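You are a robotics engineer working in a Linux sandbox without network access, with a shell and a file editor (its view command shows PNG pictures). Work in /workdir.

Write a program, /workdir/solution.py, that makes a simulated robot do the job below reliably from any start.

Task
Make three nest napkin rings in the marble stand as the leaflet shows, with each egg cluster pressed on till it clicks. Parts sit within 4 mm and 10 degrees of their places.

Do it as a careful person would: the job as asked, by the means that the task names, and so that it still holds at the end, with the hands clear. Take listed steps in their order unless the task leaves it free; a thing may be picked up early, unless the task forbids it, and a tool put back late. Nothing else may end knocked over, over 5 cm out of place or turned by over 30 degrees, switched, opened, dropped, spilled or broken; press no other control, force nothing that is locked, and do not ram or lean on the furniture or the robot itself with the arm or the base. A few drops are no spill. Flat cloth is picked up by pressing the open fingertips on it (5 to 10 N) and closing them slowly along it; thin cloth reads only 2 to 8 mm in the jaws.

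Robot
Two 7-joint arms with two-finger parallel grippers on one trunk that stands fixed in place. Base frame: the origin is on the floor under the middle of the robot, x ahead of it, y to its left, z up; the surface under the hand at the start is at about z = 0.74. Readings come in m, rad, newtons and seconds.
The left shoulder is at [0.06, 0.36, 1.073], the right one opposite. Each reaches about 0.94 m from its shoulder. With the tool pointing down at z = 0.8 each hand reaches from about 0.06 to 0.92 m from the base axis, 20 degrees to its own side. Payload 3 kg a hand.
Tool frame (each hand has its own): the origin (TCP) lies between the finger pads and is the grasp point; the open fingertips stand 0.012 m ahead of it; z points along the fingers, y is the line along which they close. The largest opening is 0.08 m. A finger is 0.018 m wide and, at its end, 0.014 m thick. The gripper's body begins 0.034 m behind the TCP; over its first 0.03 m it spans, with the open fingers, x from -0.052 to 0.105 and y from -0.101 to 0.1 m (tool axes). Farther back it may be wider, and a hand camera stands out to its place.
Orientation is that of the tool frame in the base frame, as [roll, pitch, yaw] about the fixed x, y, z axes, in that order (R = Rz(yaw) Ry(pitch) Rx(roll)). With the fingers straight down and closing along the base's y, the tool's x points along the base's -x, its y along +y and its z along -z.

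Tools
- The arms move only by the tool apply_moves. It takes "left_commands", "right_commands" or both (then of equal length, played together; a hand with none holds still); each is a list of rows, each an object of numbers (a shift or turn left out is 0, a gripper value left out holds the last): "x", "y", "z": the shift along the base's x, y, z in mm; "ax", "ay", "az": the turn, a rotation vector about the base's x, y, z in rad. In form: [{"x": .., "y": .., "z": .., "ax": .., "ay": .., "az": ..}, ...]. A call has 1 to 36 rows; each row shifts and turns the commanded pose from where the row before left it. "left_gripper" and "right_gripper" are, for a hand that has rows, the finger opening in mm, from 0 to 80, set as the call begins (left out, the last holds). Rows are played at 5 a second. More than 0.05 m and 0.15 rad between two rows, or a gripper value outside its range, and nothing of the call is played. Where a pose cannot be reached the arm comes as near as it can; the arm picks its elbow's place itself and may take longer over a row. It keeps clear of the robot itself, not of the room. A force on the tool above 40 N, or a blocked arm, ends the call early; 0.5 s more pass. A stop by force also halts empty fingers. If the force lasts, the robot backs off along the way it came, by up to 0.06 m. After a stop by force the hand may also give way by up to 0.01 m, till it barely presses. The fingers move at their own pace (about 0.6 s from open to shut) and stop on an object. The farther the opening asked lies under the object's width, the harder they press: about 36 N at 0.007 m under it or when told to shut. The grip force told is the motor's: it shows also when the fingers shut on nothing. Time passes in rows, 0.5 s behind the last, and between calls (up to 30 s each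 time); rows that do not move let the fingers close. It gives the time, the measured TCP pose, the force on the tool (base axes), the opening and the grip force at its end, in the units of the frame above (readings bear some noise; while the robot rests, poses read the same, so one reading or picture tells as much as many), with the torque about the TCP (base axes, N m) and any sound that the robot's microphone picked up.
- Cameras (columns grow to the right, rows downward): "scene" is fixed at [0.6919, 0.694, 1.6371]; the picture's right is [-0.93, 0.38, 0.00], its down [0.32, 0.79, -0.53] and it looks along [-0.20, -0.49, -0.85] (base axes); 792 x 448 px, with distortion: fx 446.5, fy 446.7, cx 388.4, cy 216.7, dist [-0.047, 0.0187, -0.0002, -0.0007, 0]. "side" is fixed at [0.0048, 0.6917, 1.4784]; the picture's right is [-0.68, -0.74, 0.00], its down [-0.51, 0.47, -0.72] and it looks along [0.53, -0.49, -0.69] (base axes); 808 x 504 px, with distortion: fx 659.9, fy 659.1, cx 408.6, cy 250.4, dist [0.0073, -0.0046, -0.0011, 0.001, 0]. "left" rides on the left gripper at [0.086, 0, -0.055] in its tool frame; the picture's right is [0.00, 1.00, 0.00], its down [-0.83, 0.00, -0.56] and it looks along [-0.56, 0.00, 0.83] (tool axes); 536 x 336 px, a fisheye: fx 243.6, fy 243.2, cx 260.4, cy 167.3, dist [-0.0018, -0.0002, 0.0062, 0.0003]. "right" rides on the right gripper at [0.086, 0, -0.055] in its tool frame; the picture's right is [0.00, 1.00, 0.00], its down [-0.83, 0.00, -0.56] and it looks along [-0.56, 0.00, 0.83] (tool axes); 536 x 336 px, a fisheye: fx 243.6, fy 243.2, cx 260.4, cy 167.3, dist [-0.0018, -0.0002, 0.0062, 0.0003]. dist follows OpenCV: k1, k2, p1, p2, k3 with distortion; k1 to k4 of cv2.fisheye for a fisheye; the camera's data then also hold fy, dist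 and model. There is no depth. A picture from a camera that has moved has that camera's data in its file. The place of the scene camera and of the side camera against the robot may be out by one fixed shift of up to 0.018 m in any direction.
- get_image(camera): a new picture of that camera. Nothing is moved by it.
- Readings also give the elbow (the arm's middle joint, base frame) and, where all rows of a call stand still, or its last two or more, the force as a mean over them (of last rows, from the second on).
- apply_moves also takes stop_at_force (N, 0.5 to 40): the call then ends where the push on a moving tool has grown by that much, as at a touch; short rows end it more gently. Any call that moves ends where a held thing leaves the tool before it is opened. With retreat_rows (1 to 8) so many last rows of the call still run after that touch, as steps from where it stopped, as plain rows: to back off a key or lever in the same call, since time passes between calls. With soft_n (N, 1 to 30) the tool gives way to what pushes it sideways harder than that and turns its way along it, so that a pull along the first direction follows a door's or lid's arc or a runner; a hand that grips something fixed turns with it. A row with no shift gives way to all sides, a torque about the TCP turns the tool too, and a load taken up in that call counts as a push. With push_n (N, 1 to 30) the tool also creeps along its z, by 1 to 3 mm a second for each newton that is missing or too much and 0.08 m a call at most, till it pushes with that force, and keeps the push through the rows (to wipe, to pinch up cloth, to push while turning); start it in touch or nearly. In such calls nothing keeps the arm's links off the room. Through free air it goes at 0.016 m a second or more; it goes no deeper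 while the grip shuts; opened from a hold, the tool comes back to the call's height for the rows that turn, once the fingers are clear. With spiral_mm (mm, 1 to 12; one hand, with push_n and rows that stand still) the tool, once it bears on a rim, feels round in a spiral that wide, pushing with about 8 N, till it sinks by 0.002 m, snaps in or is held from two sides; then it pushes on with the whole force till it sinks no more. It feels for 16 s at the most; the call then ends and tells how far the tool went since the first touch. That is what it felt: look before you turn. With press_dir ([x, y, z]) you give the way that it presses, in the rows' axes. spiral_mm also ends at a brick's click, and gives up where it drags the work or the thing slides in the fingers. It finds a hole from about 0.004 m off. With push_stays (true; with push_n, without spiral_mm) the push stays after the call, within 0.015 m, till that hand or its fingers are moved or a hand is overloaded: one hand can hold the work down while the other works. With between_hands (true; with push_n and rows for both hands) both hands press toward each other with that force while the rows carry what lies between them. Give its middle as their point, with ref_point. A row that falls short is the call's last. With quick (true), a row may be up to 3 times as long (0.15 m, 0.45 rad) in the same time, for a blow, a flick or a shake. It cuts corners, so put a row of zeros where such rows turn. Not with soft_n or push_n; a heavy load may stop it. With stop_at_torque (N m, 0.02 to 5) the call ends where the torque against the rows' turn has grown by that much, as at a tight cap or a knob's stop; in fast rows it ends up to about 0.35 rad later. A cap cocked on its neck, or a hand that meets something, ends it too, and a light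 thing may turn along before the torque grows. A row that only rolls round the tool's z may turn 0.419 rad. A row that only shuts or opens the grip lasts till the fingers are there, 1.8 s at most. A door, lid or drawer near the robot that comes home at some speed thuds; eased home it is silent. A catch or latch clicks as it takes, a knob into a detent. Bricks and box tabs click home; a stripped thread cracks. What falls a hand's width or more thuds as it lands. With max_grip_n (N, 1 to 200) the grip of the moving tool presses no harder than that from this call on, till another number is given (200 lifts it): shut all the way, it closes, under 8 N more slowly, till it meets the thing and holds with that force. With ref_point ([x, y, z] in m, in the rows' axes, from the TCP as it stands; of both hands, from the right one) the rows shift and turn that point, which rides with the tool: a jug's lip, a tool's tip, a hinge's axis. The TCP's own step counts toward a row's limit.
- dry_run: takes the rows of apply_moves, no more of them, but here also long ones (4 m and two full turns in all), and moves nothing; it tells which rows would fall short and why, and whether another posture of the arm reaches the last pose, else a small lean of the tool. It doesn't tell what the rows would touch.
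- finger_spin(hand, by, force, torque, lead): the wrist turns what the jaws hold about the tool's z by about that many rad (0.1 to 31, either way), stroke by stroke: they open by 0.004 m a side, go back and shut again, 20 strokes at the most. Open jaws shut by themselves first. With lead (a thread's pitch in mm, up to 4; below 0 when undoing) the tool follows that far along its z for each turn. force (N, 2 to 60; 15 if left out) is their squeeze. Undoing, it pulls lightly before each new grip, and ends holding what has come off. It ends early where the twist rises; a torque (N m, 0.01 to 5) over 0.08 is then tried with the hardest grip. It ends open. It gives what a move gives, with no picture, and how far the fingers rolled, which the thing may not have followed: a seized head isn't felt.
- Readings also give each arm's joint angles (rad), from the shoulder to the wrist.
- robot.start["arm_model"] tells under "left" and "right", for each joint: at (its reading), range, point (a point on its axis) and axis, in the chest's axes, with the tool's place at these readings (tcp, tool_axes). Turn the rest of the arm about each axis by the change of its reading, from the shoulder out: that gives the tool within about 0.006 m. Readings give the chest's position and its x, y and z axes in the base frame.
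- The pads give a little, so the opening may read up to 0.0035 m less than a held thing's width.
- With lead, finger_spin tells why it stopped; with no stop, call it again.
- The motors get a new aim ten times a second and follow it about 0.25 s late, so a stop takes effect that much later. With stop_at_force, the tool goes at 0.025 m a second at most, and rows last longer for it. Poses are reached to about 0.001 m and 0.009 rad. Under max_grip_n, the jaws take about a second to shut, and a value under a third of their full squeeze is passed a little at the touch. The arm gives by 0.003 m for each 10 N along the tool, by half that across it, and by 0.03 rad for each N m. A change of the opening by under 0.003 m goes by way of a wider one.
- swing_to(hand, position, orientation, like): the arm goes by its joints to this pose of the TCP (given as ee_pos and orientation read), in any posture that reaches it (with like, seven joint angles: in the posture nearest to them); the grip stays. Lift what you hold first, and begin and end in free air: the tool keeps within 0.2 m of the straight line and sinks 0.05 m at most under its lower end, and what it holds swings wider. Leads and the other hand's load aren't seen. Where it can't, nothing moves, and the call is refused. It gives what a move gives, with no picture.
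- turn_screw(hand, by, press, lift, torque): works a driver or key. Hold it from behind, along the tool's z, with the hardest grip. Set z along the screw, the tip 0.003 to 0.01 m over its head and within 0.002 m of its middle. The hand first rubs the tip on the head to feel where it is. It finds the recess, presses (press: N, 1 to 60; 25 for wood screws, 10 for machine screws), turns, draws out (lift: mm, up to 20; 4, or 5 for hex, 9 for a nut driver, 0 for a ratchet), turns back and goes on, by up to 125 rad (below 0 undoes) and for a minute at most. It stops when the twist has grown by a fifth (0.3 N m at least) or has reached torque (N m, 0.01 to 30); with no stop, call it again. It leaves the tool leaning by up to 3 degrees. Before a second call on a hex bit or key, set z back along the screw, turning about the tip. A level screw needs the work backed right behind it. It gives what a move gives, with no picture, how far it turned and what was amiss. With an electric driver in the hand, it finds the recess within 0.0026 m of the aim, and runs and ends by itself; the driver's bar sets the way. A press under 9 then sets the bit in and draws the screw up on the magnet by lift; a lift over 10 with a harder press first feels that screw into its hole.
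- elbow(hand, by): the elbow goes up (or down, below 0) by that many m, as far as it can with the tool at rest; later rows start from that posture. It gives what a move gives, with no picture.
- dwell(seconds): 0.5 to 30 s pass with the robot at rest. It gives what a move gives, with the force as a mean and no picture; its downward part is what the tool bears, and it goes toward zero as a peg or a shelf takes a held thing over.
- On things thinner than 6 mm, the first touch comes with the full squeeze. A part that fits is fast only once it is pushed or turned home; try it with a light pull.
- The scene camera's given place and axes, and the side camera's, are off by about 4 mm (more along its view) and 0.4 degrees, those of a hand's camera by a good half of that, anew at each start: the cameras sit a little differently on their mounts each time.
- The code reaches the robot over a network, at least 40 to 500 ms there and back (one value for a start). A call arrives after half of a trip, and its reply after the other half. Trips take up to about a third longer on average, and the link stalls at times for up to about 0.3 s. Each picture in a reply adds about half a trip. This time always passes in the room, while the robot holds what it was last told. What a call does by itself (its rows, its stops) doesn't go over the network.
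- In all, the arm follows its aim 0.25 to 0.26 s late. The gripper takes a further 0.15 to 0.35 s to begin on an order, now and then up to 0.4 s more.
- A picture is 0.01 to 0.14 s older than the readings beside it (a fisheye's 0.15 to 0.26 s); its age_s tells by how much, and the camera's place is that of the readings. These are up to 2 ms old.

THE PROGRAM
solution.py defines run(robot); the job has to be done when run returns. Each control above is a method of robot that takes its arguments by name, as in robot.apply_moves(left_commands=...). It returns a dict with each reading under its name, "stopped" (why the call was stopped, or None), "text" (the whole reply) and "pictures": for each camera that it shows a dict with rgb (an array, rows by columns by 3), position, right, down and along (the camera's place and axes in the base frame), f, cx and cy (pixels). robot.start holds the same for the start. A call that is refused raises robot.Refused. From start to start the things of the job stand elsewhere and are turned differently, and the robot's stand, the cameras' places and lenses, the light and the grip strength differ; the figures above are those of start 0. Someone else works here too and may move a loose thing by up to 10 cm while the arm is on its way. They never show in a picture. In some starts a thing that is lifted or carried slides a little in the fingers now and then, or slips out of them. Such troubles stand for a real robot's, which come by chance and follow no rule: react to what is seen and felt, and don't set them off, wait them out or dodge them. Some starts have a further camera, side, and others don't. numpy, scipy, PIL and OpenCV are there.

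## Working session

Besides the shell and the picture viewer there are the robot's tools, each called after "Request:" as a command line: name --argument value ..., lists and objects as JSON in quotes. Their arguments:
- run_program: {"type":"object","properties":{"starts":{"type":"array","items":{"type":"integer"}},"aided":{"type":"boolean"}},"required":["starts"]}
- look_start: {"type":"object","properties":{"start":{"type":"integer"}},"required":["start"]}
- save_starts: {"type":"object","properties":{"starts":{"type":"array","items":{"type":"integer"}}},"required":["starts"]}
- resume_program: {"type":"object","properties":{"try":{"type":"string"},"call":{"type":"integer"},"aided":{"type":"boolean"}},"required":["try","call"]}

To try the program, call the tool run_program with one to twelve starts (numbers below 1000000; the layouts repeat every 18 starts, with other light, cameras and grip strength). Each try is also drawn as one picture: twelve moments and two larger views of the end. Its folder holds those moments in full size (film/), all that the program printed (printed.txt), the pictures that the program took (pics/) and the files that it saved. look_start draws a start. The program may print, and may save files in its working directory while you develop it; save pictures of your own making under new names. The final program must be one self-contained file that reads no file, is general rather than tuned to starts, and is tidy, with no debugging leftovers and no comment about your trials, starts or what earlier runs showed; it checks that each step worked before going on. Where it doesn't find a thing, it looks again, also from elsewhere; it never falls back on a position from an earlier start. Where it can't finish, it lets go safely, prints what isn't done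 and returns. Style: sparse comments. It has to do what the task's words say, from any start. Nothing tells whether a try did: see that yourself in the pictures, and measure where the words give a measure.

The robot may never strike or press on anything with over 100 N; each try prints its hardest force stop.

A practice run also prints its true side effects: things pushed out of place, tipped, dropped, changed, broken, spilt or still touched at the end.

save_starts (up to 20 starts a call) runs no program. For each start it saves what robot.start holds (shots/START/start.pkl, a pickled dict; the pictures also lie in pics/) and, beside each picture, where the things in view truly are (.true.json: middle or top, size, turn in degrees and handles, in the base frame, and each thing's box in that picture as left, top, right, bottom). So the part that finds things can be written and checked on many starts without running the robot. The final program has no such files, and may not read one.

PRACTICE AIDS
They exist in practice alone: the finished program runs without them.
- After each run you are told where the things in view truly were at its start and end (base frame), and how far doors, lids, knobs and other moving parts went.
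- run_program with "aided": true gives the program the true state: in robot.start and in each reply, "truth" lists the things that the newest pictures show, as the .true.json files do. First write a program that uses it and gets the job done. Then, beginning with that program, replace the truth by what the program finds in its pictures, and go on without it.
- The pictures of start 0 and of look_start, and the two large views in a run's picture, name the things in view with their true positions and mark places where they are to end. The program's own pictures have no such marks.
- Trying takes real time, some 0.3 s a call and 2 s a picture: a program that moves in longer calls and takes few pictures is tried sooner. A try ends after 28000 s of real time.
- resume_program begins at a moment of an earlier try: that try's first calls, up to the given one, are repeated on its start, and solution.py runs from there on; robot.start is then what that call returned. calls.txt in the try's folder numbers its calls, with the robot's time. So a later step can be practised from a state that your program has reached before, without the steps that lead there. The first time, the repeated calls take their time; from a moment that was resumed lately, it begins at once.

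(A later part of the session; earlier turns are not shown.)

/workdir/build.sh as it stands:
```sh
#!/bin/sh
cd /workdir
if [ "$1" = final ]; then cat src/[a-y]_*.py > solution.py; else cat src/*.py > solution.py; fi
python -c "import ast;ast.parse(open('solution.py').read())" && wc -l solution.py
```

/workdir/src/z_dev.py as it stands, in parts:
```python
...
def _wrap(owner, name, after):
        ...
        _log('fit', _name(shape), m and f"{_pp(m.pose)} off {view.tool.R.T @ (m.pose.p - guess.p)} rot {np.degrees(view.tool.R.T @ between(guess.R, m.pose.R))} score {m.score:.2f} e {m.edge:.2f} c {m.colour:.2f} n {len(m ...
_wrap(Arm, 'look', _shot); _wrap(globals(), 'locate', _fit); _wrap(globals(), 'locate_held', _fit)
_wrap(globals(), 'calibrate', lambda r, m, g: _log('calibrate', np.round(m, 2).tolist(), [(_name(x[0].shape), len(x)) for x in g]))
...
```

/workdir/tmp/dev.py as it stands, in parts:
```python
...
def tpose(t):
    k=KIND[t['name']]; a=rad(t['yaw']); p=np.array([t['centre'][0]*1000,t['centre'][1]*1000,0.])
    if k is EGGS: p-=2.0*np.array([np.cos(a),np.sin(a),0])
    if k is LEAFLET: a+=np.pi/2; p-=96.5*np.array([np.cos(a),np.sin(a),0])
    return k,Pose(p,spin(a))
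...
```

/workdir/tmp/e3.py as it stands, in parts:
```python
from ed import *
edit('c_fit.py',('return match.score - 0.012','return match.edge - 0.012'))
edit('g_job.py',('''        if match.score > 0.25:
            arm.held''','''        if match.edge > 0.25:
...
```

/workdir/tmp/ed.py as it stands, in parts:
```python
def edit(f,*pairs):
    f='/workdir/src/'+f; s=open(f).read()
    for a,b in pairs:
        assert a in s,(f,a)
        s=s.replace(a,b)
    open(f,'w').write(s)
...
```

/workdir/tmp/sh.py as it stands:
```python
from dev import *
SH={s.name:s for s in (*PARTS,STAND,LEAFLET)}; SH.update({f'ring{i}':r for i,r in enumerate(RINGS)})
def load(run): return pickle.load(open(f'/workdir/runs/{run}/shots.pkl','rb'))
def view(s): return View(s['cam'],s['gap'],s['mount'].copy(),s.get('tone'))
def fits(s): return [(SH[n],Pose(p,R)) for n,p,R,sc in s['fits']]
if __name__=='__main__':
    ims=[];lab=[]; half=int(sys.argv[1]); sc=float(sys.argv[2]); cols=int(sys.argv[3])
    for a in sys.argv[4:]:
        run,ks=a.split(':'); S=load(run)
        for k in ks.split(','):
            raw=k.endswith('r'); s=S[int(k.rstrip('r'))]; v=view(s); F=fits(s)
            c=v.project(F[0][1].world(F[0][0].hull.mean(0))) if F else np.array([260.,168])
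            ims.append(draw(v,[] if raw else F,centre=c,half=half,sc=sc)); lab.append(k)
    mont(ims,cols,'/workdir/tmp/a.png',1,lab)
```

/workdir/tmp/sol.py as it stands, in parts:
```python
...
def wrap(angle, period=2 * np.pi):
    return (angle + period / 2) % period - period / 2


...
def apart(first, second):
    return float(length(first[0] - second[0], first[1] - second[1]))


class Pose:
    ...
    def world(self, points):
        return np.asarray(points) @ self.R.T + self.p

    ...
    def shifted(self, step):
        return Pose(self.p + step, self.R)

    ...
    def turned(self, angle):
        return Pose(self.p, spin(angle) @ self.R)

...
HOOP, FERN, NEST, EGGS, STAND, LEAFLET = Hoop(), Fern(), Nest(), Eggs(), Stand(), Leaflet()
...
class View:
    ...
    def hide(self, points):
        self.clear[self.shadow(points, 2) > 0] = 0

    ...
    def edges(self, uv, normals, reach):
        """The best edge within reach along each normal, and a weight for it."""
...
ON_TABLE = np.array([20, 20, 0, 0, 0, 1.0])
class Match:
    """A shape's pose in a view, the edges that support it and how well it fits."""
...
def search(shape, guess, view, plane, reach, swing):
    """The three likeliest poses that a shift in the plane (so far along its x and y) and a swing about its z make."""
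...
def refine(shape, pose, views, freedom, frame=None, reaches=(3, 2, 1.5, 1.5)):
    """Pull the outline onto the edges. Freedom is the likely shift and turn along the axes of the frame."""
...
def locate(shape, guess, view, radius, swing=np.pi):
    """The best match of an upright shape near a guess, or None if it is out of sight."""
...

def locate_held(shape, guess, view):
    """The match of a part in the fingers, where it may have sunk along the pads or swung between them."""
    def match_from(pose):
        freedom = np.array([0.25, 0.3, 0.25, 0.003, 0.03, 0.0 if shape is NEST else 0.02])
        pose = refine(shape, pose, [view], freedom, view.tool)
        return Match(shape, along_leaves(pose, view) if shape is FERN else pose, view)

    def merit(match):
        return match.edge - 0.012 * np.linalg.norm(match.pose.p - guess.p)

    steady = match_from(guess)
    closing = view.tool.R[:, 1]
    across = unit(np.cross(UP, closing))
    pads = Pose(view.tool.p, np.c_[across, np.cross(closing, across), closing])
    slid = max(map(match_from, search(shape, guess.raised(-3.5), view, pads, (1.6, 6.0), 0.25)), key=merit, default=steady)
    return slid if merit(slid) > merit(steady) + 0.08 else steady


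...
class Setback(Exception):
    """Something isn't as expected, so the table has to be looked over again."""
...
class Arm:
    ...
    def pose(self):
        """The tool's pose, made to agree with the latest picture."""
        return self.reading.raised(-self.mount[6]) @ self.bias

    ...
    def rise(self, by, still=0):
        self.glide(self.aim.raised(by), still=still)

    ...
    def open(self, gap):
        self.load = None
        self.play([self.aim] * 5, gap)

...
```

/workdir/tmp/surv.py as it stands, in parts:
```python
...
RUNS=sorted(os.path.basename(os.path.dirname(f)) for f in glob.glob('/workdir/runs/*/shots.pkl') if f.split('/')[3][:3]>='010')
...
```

```bash
cd /workdir; cat src/g_*.py; cat tmp/t21.py; cat tmp/ed.py
```

```text
# The job.

RELAY_COST = 25.0
ROUNDS = 14


class Job:
    def __init__(self, robot):
        self.arms = [Arm(robot, "right"), Arm(robot, "left")]
        self.site = Site()
        self.surveys = 0

    def travel(self, arm, goal, gap=None, still=0):
        for other in self.arms:
            if other is not arm and self.site.stand:
                self.park(other)
        if arm.load and apart(arm.aim.p, goal.p) > 60:
            arm.travel(self.route(arm, goal), np.vstack([self.site.obstacles(), self.site.berth()]), gap, still)
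        else:
            arm.travel([goal], self.site.obstacles(), gap, still)

    def route(self, arm, goal):
        start = arm.aim
        for bend in self.site.bends(start.p, goal.p):
            share = apart(start.p, bend) / (apart(start.p, bend) + apart(bend, goal.p))
            halfway = arm.sweep(start, goal, [share])[0]
            halfway = halfway.shifted((bend - halfway.p) * [1, 1, 0])
            if arm.strain(halfway) < np.inf:
                return [halfway, goal]
        return [goal]

    def park(self, arm):
        if not arm.parked:
            arm.travel([arm.rest], self.site.obstacles())

    def look_from(self, arm, tool, gap=None):
        self.travel(arm, tool, gap, still=1)
        return arm.look()

    def survey(self):
        """Look the whole table over, each time from slightly different places."""
        shift, yaw, pitch = [(0, 0, 0), (35, 0.3, 0.3), (-35, -0.3, 0.3)][self.surveys % 3]
        self.surveys += 1
        stations = {"right": [(680, -170), (420, -170)], "left": [(420, 130), (645, 130), (645, 430), (420, 430)]}
        views = []
        for arm in self.arms:
            for x, y in stations[arm.side]:
                tool = level_tool(x - abs(shift), y + shift, 220, yaw, pitch if x < 500 else 0)
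                views.append(self.look_from(arm, tool, 80))
            self.park(arm)
        self.site.update(views)

    def calibrate(self, arm):
        """Find how the camera sits on the hand, from views of the same things from several sides."""
        things = [(RINGS[count], self.site.pocket(i)) for i, count in enumerate(self.site.built)]
        things += [(part.shape, part.pose) for part in self.site.loose if part.sure and not part.tumbled]
        places = np.array([pose.p for _, pose in things])
        obstacles = self.site.obstacles()

        def stations(spot):
            return [level_tool(*spot[:2], z, rad(yaw), rad(pitch)) for yaw, pitch, z in
                    ((60, 0, 115), (30, -15, 135), (0, 0, 100), (-30, 20, 125), (-60, 0, 115))]

        spots = grid(0, 30).reshape(-1, 3)
        richness = np.exp(-(np.linalg.norm(spots[:, None] - places, axis=2) / 110) ** 2).sum(1)
        for spot in spots[np.argsort(-richness)]:
            if all(arm.strain(tool) < 8 and clearance(tool, 80, obstacles) > 12 for tool in stations(spot)):
                break
        else:
            raise Setback(f"there is no room to check the {arm.side} camera")
        views = []
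        for tool in stations(spot):
            views.append(self.look_from(arm, tool, 80))
            self.site.verify(views[-1])
        for radius, swing in ((14, 0.1), (4, 0.02)):
            groups = []
            for shape, pose in things:
                matches = [locate(shape, pose, view, radius, swing) for view in views
                           if np.linalg.norm(view.camera.p - pose.p) < 300]
                groups.append([match for match in matches if match and match.score > 0.3])
            groups = [group for group in groups if len(group) > 2]
            if not groups:
                raise Setback(f"nothing showed to check the {arm.side} camera by")
            calibrate(arm.mount, groups)
            things = [(group[0].shape, Pose(np.mean([match.pose.p for match in group], axis=0), group[0].pose.R))
                      for group in groups]
        arm.calibrated = True

    def examine(self, shape, place):
        """Look at a place from several sides for a part that is missing."""
        obstacles = self.site.obstacles()

        def stations(arm):
            for yaw, pitch, z in ((65, 0, 135), (20, 20, 135), (-20, -12, 150), (-65, 0, 135), (-120 * arm.sign, 0, 135)):
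                tools = [level_tool(*(place + nearer * unit(arm.shoulder - place))[:2], z, rad(yaw), rad(pitch))
                         for nearer in (0, 60, -60, 120)]
                yield from [tool for tool in tools if arm.strain(tool) < 8 and clearance(tool, 80, obstacles) > 12][:1]

        arm = max(self.arms, key=lambda arm: sum(1 - apart(tool.p, place) / 200 for tool in stations(arm)) + arm.calibrated)
        tools = list(stations(arm))
        if len(tools) > 1:
            if not arm.calibrated:
                self.calibrate(arm)
            self.site.identify(shape, [self.look_from(arm, tool, 80) for tool in tools], place)

    def take_stock(self):
        """Find all parts that are still needed; a tumbled one is put on its feet."""
        scene = [arm.pose.p * [1, 1, 0] for arm in self.arms if self.site.stand and not arm.parked]
        for arm in self.arms:
            if arm.load:
                self.put_down(arm)
        self.survey()
        for shape in filter(self.site.lacks, PARTS):
            for place in self.site.suspects(shape, scene):
                if self.site.lacks(shape):
                    self.examine(shape, place)
        for part in self.site.loose:
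            if part.sure and part.tumbled and self.set_right(part):
                raise Setback(f"a tumbled {part.shape.name} has been put down anew")

    def set_right(self, part):
        """Pinch a tumbled part and put it down as nearly upright as the hand allows, if there is a way to."""
        obstacles = np.vstack([self.site.obstacles(), part.pose.world(body(part.shape))])

        def bound(way):
            arm, grasp = way
            return arm.strain(part.pose @ grasp.tool) + grasp.cost + 4 * (not arm.calibrated)

        def cost(way):
            arm, grasp = way
            tool = part.pose @ grasp.tool
            total = bound(way) + crowding(tool, grasp.opening, obstacles)
            return total if total < np.inf and arm.manages(tool, obstacles) else np.inf

        _, way = cheapest(itertools.product(self.arms, pinches(part.shape, part.pose, self.site.ground)), bound, cost)
        if way:
            arm, grasp = way
            if not arm.calibrated:
                self.calibrate(arm)
            self.travel(arm, (part.pose @ grasp.tool).at_height(HOVER + part.pose.p[2]), grasp.opening)
            arm.glide((part.pose @ grasp.tool).raised(60))
            self.grip(arm, part, grasp)
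            self.put_down(arm)
        return bool(way)

    def best_seat(self, arm, shape, hold, opening):
        """The cost and the pose for placing a part when the tool has the pose hold in its frame."""
        index = self.site.vacancies(shape)[0]
        around = self.site.obstacles(index)
        return cheapest(self.site.seats(shape, index), lambda seat: arm.strain(seat @ hold),
                        lambda seat: arm.strain(seat @ hold) + crowding(seat @ hold, opening, around))

    def best_way(self, parts):
        """The cost, and the part, arm and grasp, for filling the next place. One that needs a regrasp costs more."""
        def bound(way):
            part, arm, grasp = way
            return (arm.strain(part.pose @ grasp.tool) + grasp.cost + RELAY_COST * grasp.interim
                    + 0.005 * np.linalg.norm(arm.pose.p - part.pose.p))

        def cost(way):
            part, arm, grasp = way
            tool = part.pose @ grasp.tool
            if arm.strain(tool.at_height(HOVER)) == np.inf:
                return np.inf
            taking = bound(way) + crowding(tool, grasp.opening, obstacles[part])
            if taking == np.inf or grasp.interim:
                return taking
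            return taking + min(RELAY_COST, self.best_seat(arm, part.shape, grasp.closed, grasp.width + 14)[0])

        obstacles = {part: self.site.obstacles(part) for part in parts}
        return cheapest([(part, arm, grasp) for part in parts for arm in self.arms for grasp in GRASPS[part.shape]], bound, cost)

    def fetch(self, shape):
        """Pick up a part; gives the arm that holds it."""
        parts = [part for part in self.site.stock(shape) if not part.tumbled]
        for _ in range(5):
            _, way = self.best_way(parts)
            if not way:
                break
            part, arm, grasp = way
            if self.approach(arm, part, grasp):
                self.grip(arm, part, grasp)
                return arm
        raise Setback(f"no {shape.name} was found that a hand can take")

    def approach(self, arm, part, grasp):
        """Come down over a part in two stages, with a look at each. Tells whether the grasp still suits."""
        if not arm.calibrated:
            self.calibrate(arm)
        tool = planned = part.pose @ grasp.tool
        for height in (HOVER, planned.p[2] + (50 if part.shape is HOOP else 42)):
            view = self.look_from(arm, tool.at_height(height), grasp.opening)
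            match = locate(part.shape, part.pose, view, 14, 0.25)
            if not match or match.score < 0.3:
                self.site.forget(part.pose)
                raise Setback(f"the {part.shape.name} is no longer where it was")
            part.pose = match.pose
            self.site.verify(view)
            tool = part.pose @ grasp.tool
            if tool.angle_to(planned) > 0.3 or crowding(tool, grasp.opening, self.site.obstacles(part)) == np.inf:
                return False
        return True

    def grip(self, arm, part, grasp):
        tool = part.pose @ grasp.tool
        arm.glide(tool.at_height(arm.aim.p[2]))
        touched = arm.feel(tool.p[2], 4, 3.0)
        self.site.forget(part.pose)
        arm.expect(tool, 4)
        if touched:
            arm.rise(1.2)
        arm.close()
        if not (0.55 * grasp.width if grasp.interim else grasp.width - 3) < arm.gap < grasp.width + 3:
            arm.open(grasp.opening)
            arm.failed.append(tool)
            raise Setback(f"the fingers didn't get hold of the {part.shape.name}")
        nominal = grasp.closed.inverse()
        along_pads = arm.pose.local(part.pose.p) - nominal.p
        arm.load, arm.grasp, arm.held = part.shape, grasp, nominal.shifted(along_pads * [1, 0, 1])
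        arm.rise(12)

    def check_load(self, arm, view):
        """Measure how the part sits in the fingers, and keep it out of the view's other measurements."""
        match = locate_held(arm.load, view.tool @ arm.held, view)
        if match.edge > 0.25:
            arm.held = view.tool.inverse() @ match.pose
        view.hide((view.tool @ arm.held).world(arm.load.hull))
        return match.edge > 0.25

    def free_place(self, arm):
        """A pose on the table for the held part, if possible one from which it can go straight to its seat."""
        shape, grasp, obstacles = arm.load, arm.grasp, self.site.obstacles()
        heading, choices, tried = arm.pose.yaw - (grasp.rest @ grasp.closed).yaw, [], 0
        for spot in self.site.free_spots():
            before = len(choices)
            for angle in rad(np.arange(-135, 181, 45)):
                pose = Pose(spot, spin(heading + angle))
                tool = pose @ grasp.rest @ grasp.closed
                cost = max(arm.strain(tool), arm.strain(tool.raised(35))) + crowding(tool, grasp.opening, obstacles)
                if cost < np.inf:
                    onward = self.best_way([Part(shape, pose)])[0]
                    choices.append((cost + abs(angle) + (onward if onward < RELAY_COST else 100), pose, tool))
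            tried += len(choices) > before
            if tried > 20 or sum(choice[0] < 100 for choice in choices) > 5:
                break
        for _, pose, tool in sorted(choices, key=lambda choice: choice[0]):
            if tool.tilt > rad(155) or arm.manages(tool, obstacles):
                return pose
        raise Setback(f"there is no free spot for the {shape.name}")

    def put_down(self, arm):
        shape, grasp, pose = arm.load, arm.grasp, self.free_place(arm)
        self.check_load(arm, self.look_from(arm, (pose @ grasp.rest @ grasp.closed).raised(35)))
        tool = pose @ grasp.rest @ arm.held.inverse()
        arm.glide(tool.raised(12))
        if not arm.feel(tool.p[2] - 8, 3, 1.5):
            arm.failed.append(tool)
            raise Setback(f"the {shape.name} didn't come to rest on the table")
        arm.open(grasp.opening)
        arm.glide(arm.aim.at_height(shape.height + 30))
        self.site.loose.insert(0, Part(shape, pose, sure=grasp.rest.tilt == 0))

    def insert(self, arm):
        """Put the held part in its place. Tells whether the way it is held allowed that."""
        shape, grasp, index = arm.load, arm.grasp, self.site.vacancies(arm.load)[0]
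        ring = RINGS[self.site.built[index]]
        for side in (1, -1):
            pocket = self.site.pocket(index)
            cost, seat = self.best_seat(arm, shape, arm.held.inverse(), grasp.width + 14)
            if grasp.interim or cost == np.inf:
                return False
            tool = seat.at_height(ring.top + 18) @ arm.held.inverse()
            aside = tool.R[:, 1] * side * (24 if shape in (HOOP, FERN) else 0)
            view = self.look_from(arm, tool.shifted(aside).raised(8 * (shape is not HOOP)))
            if not self.check_load(arm, view) or (view.tool @ arm.held).tilt > 0.2:
                return False
            match = locate(ring, pocket, view, 11, 0.04)
            if not match or match.score < 0.3:
                raise Setback("the stand is no longer where it was")
            self.site.stand = self.site.stand.shifted(match.pose.p - pocket.p)
            seat = seat.shifted(match.pose.p - pocket.p)
            if shape is HOOP:
                askew = wrap(match.pose.yaw - pocket.yaw)
                self.site.stand, seat = self.site.stand.turned(askew), seat.turned(askew)
            if self.lower(arm, seat, ring.top):
                arm.open(grasp.width + 14)
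                arm.rise(45, still=1)
                if shape is not EGGS:
                    self.check_seat(arm, shape, seat)
                self.site.built[index] += 1
                return True
            arm.rise(15)
        return False

    def lower(self, arm, seat, rim):
        """Feel the held part past the rim of its pocket or the tip of its post, and home. Eggs are home at the click."""
        shape, tool = arm.load, seat @ arm.held.inverse()
        entry, home = rim - seat.p[2], tool.p[2]
        arm.glide(tool.raised(entry + 8))
        for offset in (0, 0, 0.6, -0.6) if shape is HOOP else (0, 0):
            arm.glide(tool.shifted(seat.R[:, 1] * offset).raised(entry + 4))
            touched = arm.feel(home - 5, 4, 1.2)
            clicked = "heard: snap" in arm.text
            if shape in (HOOP, EGGS) and (clicked or arm.pose.p[2] < home + entry - 2):
                arm.feel(home - 7, 12 if shape is EGGS else 8, 1.0)
                clicked |= "heard: snap" in arm.text
            if clicked if shape is EGGS else touched and abs(arm.pose.p[2] - home) < 3.5:
                return True
            arm.glide(arm.aim.at_height(home + entry + 4))
        return False

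    def check_seat(self, arm, shape, seat):
        """Look whether the part has stayed in its place, and turn a fern that lies askew."""
        for attempt in range(3):
            match = locate(shape, seat, arm.look(), 6, 0.3)
            if not match or match.score < 0.3:
                if attempt == 2:
                    raise Setback(f"the {shape.name} didn't stay in its place")
                arm.glide(arm.aim.raised(10).turned(-0.3 * np.sign(arm.twist(arm.aim)[0])), still=1)
            elif shape is FERN and seat.angle_to(match.pose) > rad(3.5) and attempt < 2:
                tool = Pose(seat.p, match.pose.R) @ arm.grasp.closed
                arm.glide(tool.at_height(arm.aim.p[2]))
                arm.feel(tool.p[2], 3, 3.0)
                arm.close()
                arm.glide((seat @ arm.grasp.closed).at_height(arm.aim.p[2]), still=1)
                arm.open(arm.grasp.width + 14)
                arm.rise(45, still=1)
            else:
                return

    def build(self):
        for shape in PARTS:
            regrasps = 0
            while self.site.vacancies(shape):
                arm = self.fetch(shape)
                if self.insert(arm):
                    regrasps = 0
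                    continue
                self.put_down(arm)
                regrasps += 1
                if regrasps > 3:
                    raise Setback(f"the {shape.name} won't go into its place")

    def withdraw(self, arm):
        """Let go of what the hand holds, gently, and take it out of the way."""
        if arm.load:
            try:
                self.put_down(arm)
            except Setback:
                arm.feel(0, 3, 4.0)
                arm.open(arm.grasp.width + 14)
        self.park(arm)


def attempt(robot, *steps):
    try:
        for step in steps:
            step()
    except (Setback, robot.Refused) as trouble:
        print(trouble)
        return False
    return True


def run(robot):
    job = Job(robot)
    for _ in range(ROUNDS):
        if attempt(robot, job.take_stock, job.build):
            break
    for arm in job.arms:
        attempt(robot, lambda: job.withdraw(arm))
    for number, count in enumerate(job.site.built, 1):
        if count < len(PARTS):
            print(f"Not done: ring {number} lacks its {', '.join(part.name for part in PARTS[count:])}.")
# ring fits at insertion: best by search vs refine from the true pocket
from surv import *
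from multiprocessing import Pool
def one(run):
    S=load(run); out=[]
    for k,s in enumerate(S):
        F=[f for f in s['fits'] if f[0].startswith('ring')]
        if not s['load'] or not F or not s['truth']: continue
        v=view(s); shape=SH[s['load']]; held=[f for f in s['fits'] if f[0]==s['load']][0]; v.hide(Pose(held[1],held[2]).world(shape.hull))
        ring=SH[F[0][0]]; got=Pose(F[0][1],F[0][2]); st=[tpose(t)[1] for t in s['truth'] if t['name']=='marble stand']
        if not st: continue
        true=min([st[0]@Pose([x,0,0]) for x in STAND.pockets],key=lambda p:apart(p.p,got.p)); true=true.turned(wrap(got.yaw-true.yaw)-wrap(got.yaw-true.yaw,np.pi))
        C=[refine(ring,p,[v],ON_TABLE) for p in search(ring,true,v,Pose(true.p),(11,11),0.04)]; C=[Match(ring,p,v) for p in C]
        m=Match(ring,refine(ring,true,[v],ON_TABLE),v)
        good=[c for c in C if apart(c.pose.p,true.p)<2.6]; bad=[c for c in C if apart(c.pose.p,true.p)>=2.6]
        out.append((run,k,F[0][0],round(m.edge,2),round(m.colour,2),round(apart(m.pose.p,true.p),1),round(max([c.edge for c in good]+[0]),2),round(max([c.edge for c in bad]+[0]),2),round(max([c.score for c in good]+[0]),2),round(max([c.score for c in bad]+[0]),2)))
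    return out
if __name__=='__main__':
    R=[x for o in Pool(2).imap(one,[r for r in RUNS if r[:3] in ('010','011','019')]) for x in o]; pickle.dump(R,open('rings.pkl','wb'))
    for n in range(4):
        a=[x for x in R if x[2]==f'ring{n}']; print(n,len(a),'edge min',sorted(x[3] for x in a)[:4],'colour min',sorted(x[4] for x in a)[:5],'false edge',sorted(x[7] for x in a)[-4:])
        for x in sorted(a,key=lambda x:x[8]-x[9])[:3]: print('   ',x)
def edit(f,*pairs):
    f='/workdir/src/'+f; s=open(f).read()
    for a,b in pairs:
        assert a in s,(f,a)
        s=s.replace(a,b)
    open(f,'w').write(s)
def span(f,a,b,new):
    f='/workdir/src/'+f; s=open(f).read(); i=s.index(a); j=s.index(b,i+1) if b else len(s); open(f,'w').write(s[:i]+new+s[j:])
```

```bash
cd /workdir; cat tmp/surv.py; ls runs | tail -12; for f in runs/01[019]_*/log.txt; do grep -A12 'LOWER' $f | grep -E '\] fit (hoop|fern|nest)' | awk '{n=$4; for(i=1;i<=NF;i++) if($i=="score") print n,$(i+1),$(i+3),$(i+5)}'; done | sort -k1,1 -k2,2n | awk '{c[$1]++; if(c[$1]<=5) print}'
```

```text
# survey test set: (run, first shot index) groups of six views; evaluates Site.update against truth
from sh import *
import re,os,time
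def surveys(run):
    S=load(run); out=[]; last=None
    for l in open(f'/workdir/runs/{run}/log.txt'):
        m=re.search(r'\] look (\d+) (\w+) \[([^\]]*)\]',l)
        if m: last=int(m.group(1))
        if '] site stand' in l or "wasn't found" in l: out.append(last)
    return S,out
def truth_of(S,k):
    T=[]
    for s in S[k-5:k+1][::-1]:
        for t in s['truth'] or []:
            if t['name'] in KIND and not any(u['name']==t['name'] and np.linalg.norm(np.subtract(u['centre'],t['centre']))<0.004 for u in T): T.append(t)
    return T
RUNS=sorted(os.path.basename(os.path.dirname(f)) for f in glob.glob('/workdir/runs/*/shots.pkl') if f.split('/')[3][:3]>='010')
if __name__=='__main__':
    for run in sys.argv[1:]:
        S,ks=surveys(run); n=int(run.split('start')[1]); T=things(n)
        for k in ks[:1] if os.environ.get('FIRST') else ks:
            V=[view(s) for s in S[k-5:k+1]]
            t0=time.time()
            outline,st,lf=find_fixtures(V,[])
            ts=[p for s,p in T if s is STAND][0]; tl=[p for s,p in T if s is LEAFLET]
            print(run,k,'stand',[(round(apart(m.pose.p,ts.p)),round(m.score,2)) for m in st],'leaflet',[(np.round(tl[0].local(m.pose.p)[:2]).tolist() if tl else np.round(m.pose.p[:2]).tolist(),round(m.score,2)) for m in lf],round(time.time()-t0,1))
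018_start28
018_start30
018_start31
018_start32
018_start33
018_start34
019_start36
019_start37
019_start38
019_start39
019_start40
019_start41
fern 0.00 0.04 0.03
fern 0.00 0.06 0.00
fern 0.01 0.04 0.11
fern 0.47 0.47 0.92
fern 0.47 0.49 0.67
hoop 0.45 0.45 1.00
hoop 0.47 0.47 0.99
hoop 0.47 0.48 0.68
hoop 0.48 0.48 0.90
hoop 0.48 0.48 1.00
nest 0.45 0.50 0.63
nest 0.49 0.49 0.89
nest 0.49 0.49 0.99
nest 0.50 0.50 1.00
nest 0.51 0.51 0.86
```

```bash
cd /workdir/tmp; cat > e4.py <<'EOF'
from ed import *
edit('c_fit.py',('''def locate_held(shape, guess, view):''','''def locate_ring(ring, guess, view):
    """The match of a ring in the stand. Lamps can wash its colour out, so it is judged by its edges."""
    poses = [guess] + search(ring, guess, view, Pose(guess.p), (11, 11), 0.04)
    matches = [Match(ring, refine(ring, pose, [view], ON_TABLE), view) for pose in poses]
    return max(matches, key=lambda match: match.edge - 0.012 * apart(match.pose.p, guess.p))


def locate_held(shape, guess, view):'''))
edit('g_job.py',('''            match = locate(ring, pocket, view, 11, 0.04)
            if not match or match.score < 0.3:
''','''            match = locate_ring(ring, pocket, view)
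            if match.edge < 0.3 or match.colour < 0.15:
'''))
edit('z_dev.py',("_wrap(globals(), 'locate_held', _fit)","_wrap(globals(), 'locate_held', _fit); _wrap(globals(), 'locate_ring', _fit)"))
EOF
python e4.py; cd ..; ./build.sh; cd tmp; cat sol.py sh.py | head -60
cat > t22.py <<'EOF'
# locate_ring from guesses off the true pocket; and with the stand far off
from surv import *
from multiprocessing import Pool
def one(run):
    S=load(run); out=[]; rng=np.random.default_rng(0)
    for k,s in enumerate(S):
        F=[f for f in s['fits'] if f[0].startswith('ring')]
        if not s['load'] or not F or not s['truth']: continue
        v=view(s); shape=SH[s['load']]; held=[f for f in s['fits'] if f[0]==s['load']][0]; v.hide(Pose(held[1],held[2]).world(shape.hull))
        ring=SH[F[0][0]]; got=Pose(F[0][1],F[0][2]); st=[tpose(t)[1] for t in s['truth'] if t['name']=='marble stand']
        if not st: continue
        true=min([st[0]@Pose([x,0,0]) for x in STAND.pockets],key=lambda p:apart(p.p,got.p)); true=true.turned(wrap(got.yaw-true.yaw)-wrap(got.yaw-true.yaw,np.pi))
        ref=refine(ring,true,[v],ON_TABLE); res=[]
        for d in (2,5,8,16,30):
            a=rng.uniform(0,6.28); m=locate_ring(ring,ref.shifted([d*np.cos(a),d*np.sin(a),0]),v); res.append((round(apart(m.pose.p,ref.p),1),round(m.edge,2),round(m.colour,2)))
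        out.append((run,k,F[0][0],res))
    return out
if __name__=='__main__':
    R=[x for o in Pool(2).imap(one,[r for r in RUNS if r[:3] in ('010','011','019')]) for x in o]; pickle.dump(R,open('rings.pkl','wb'))
    for n in range(4):
        a=[x for x in R if x[2]==f'ring{n}']; print(n,len(a))
        for i,d in enumerate((2,5,8,16,30)):
            r=[x[3][i] for x in a]; acc=[y for y in r if y[1]>=0.3 and y[2]>=0.15]
            print('   d',d,'accepted',len(acc),'wrong',len([y for y in acc if y[0]>1.2]),sorted([y for y in acc if y[0]>1.2],key=lambda y:-y[1])[:4])
EOF
python t22.py
```

```text
1781 solution.py
"""Make three nest napkin rings in the marble stand.

Lengths are in mm, with heights counted from the table top, and angles are in radians.
"""
import itertools
from functools import cached_property, lru_cache

import cv2
import numpy as np
from scipy.spatial import cKDTree
from scipy.spatial.transform import Rotation

UP = np.array([0.0, 0.0, 1.0])
DOWN = np.diag([-1.0, 1.0, -1.0])
TABLE_GUESS = 740.0
rad = np.radians


def turn(vector):
    return cv2.Rodrigues(np.asarray(vector, float))[0]


def spin(angle):
    return turn(UP * angle)


def between(first, second):
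    """Rotation vector that takes the first orientation to the second."""
    return Rotation.from_matrix(second @ first.T).as_rotvec()


def wrap(angle, period=2 * np.pi):
    return (angle + period / 2) % period - period / 2


def length(x, y):
    return np.sqrt(x * x + y * y)


def unit(vector):
    return vector / (np.linalg.norm(vector, axis=-1, keepdims=True) + 1e-12)


def apart(first, second):
    return float(length(first[0] - second[0], first[1] - second[1]))


class Pose:
    def __init__(self, p=(0, 0, 0), R=None):
        self.p = np.array(p, float)
        self.R = np.eye(3) if R is None else R

    def __matmul__(self, other):
        return Pose(self.world(other.p), self.R @ other.R)

    def inverse(self):
        return Pose(-self.p @ self.R, self.R.T)

    def world(self, points):
        return np.asarray(points) @ self.R.T + self.p
0 63
   d 2 accepted 62 wrong 0 []
   d 5 accepted 62 wrong 0 []
   d 8 accepted 62 wrong 0 []
   d 16 accepted 60 wrong 60 [(9.3, 0.75, 1.0), (13.5, 0.71, 0.82), (3.5, 0.64, 1.0), (10.3, 0.62, 0.99)]
   d 30 accepted 39 wrong 39 [(22.9, 0.45, 0.87), (22.9, 0.42, 0.85), (25.5, 0.41, 0.85), (23.2, 0.4, 0.85)]
1 60
   d 2 accepted 60 wrong 0 []
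   d 5 accepted 60 wrong 0 []
   d 8 accepted 60 wrong 0 []
   d 16 accepted 13 wrong 13 [(3.6, 0.35, 1.0), (4.1, 0.35, 1.0), (4.9, 0.32, 0.98), (4.1, 0.32, 1.0)]
   d 30 accepted 0 wrong 0 []
2 61
   d 2 accepted 61 wrong 0 []
   d 5 accepted 61 wrong 0 []
   d 8 accepted 61 wrong 0 []
   d 16 accepted 14 wrong 14 [(5.8, 0.47, 0.48), (6.3, 0.39, 0.34), (6.3, 0.39, 0.8), (6.1, 0.38, 0.95)]
   d 30 accepted 0 wrong 0 []
3 60
   d 2 accepted 60 wrong 5 [(2.1, 0.59, 1.0), (1.4, 0.56, 0.95), (1.6, 0.53, 0.81), (1.6, 0.53, 1.0)]
   d 5 accepted 60 wrong 5 [(2.4, 0.59, 1.0), (1.5, 0.56, 0.95), (1.6, 0.53, 0.82), (1.6, 0.53, 1.0)]
   d 8 accepted 60 wrong 5 [(2.4, 0.59, 1.0), (1.5, 0.57, 0.94), (1.6, 0.53, 0.82), (1.6, 0.53, 1.0)]
   d 16 accepted 20 wrong 20 [(5.5, 0.42, 0.9), (4.4, 0.39, 0.89), (4.2, 0.37, 0.7), (5.8, 0.36, 0.83)]
   d 30 accepted 0 wrong 0 []
```

```bash
cd /workdir/tmp; cat > e4.py <<'EOF'
from ed import *
edit('g_job.py',('''            arm.rise(15)
        return False
''','''            arm.rise(15)
        raise Setback(f"the {shape.name} won't go into its place")
'''),('''                if regrasps > 3:
                    raise Setback(f"the {shape.name} won't go into its place")''','''                if regrasps > 3:
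                    raise Setback(f"no hold on the {shape.name} lets it be put in its place")'''),
('''            if match.edge < 0.3 or match.colour < 0.15:''','''            if match.edge < (0.5 if shape is HOOP else 0.3) or match.colour < 0.15:'''))
EOF
python e4.py; cd ..; ./build.sh
```

```text
1781 solution.py
```

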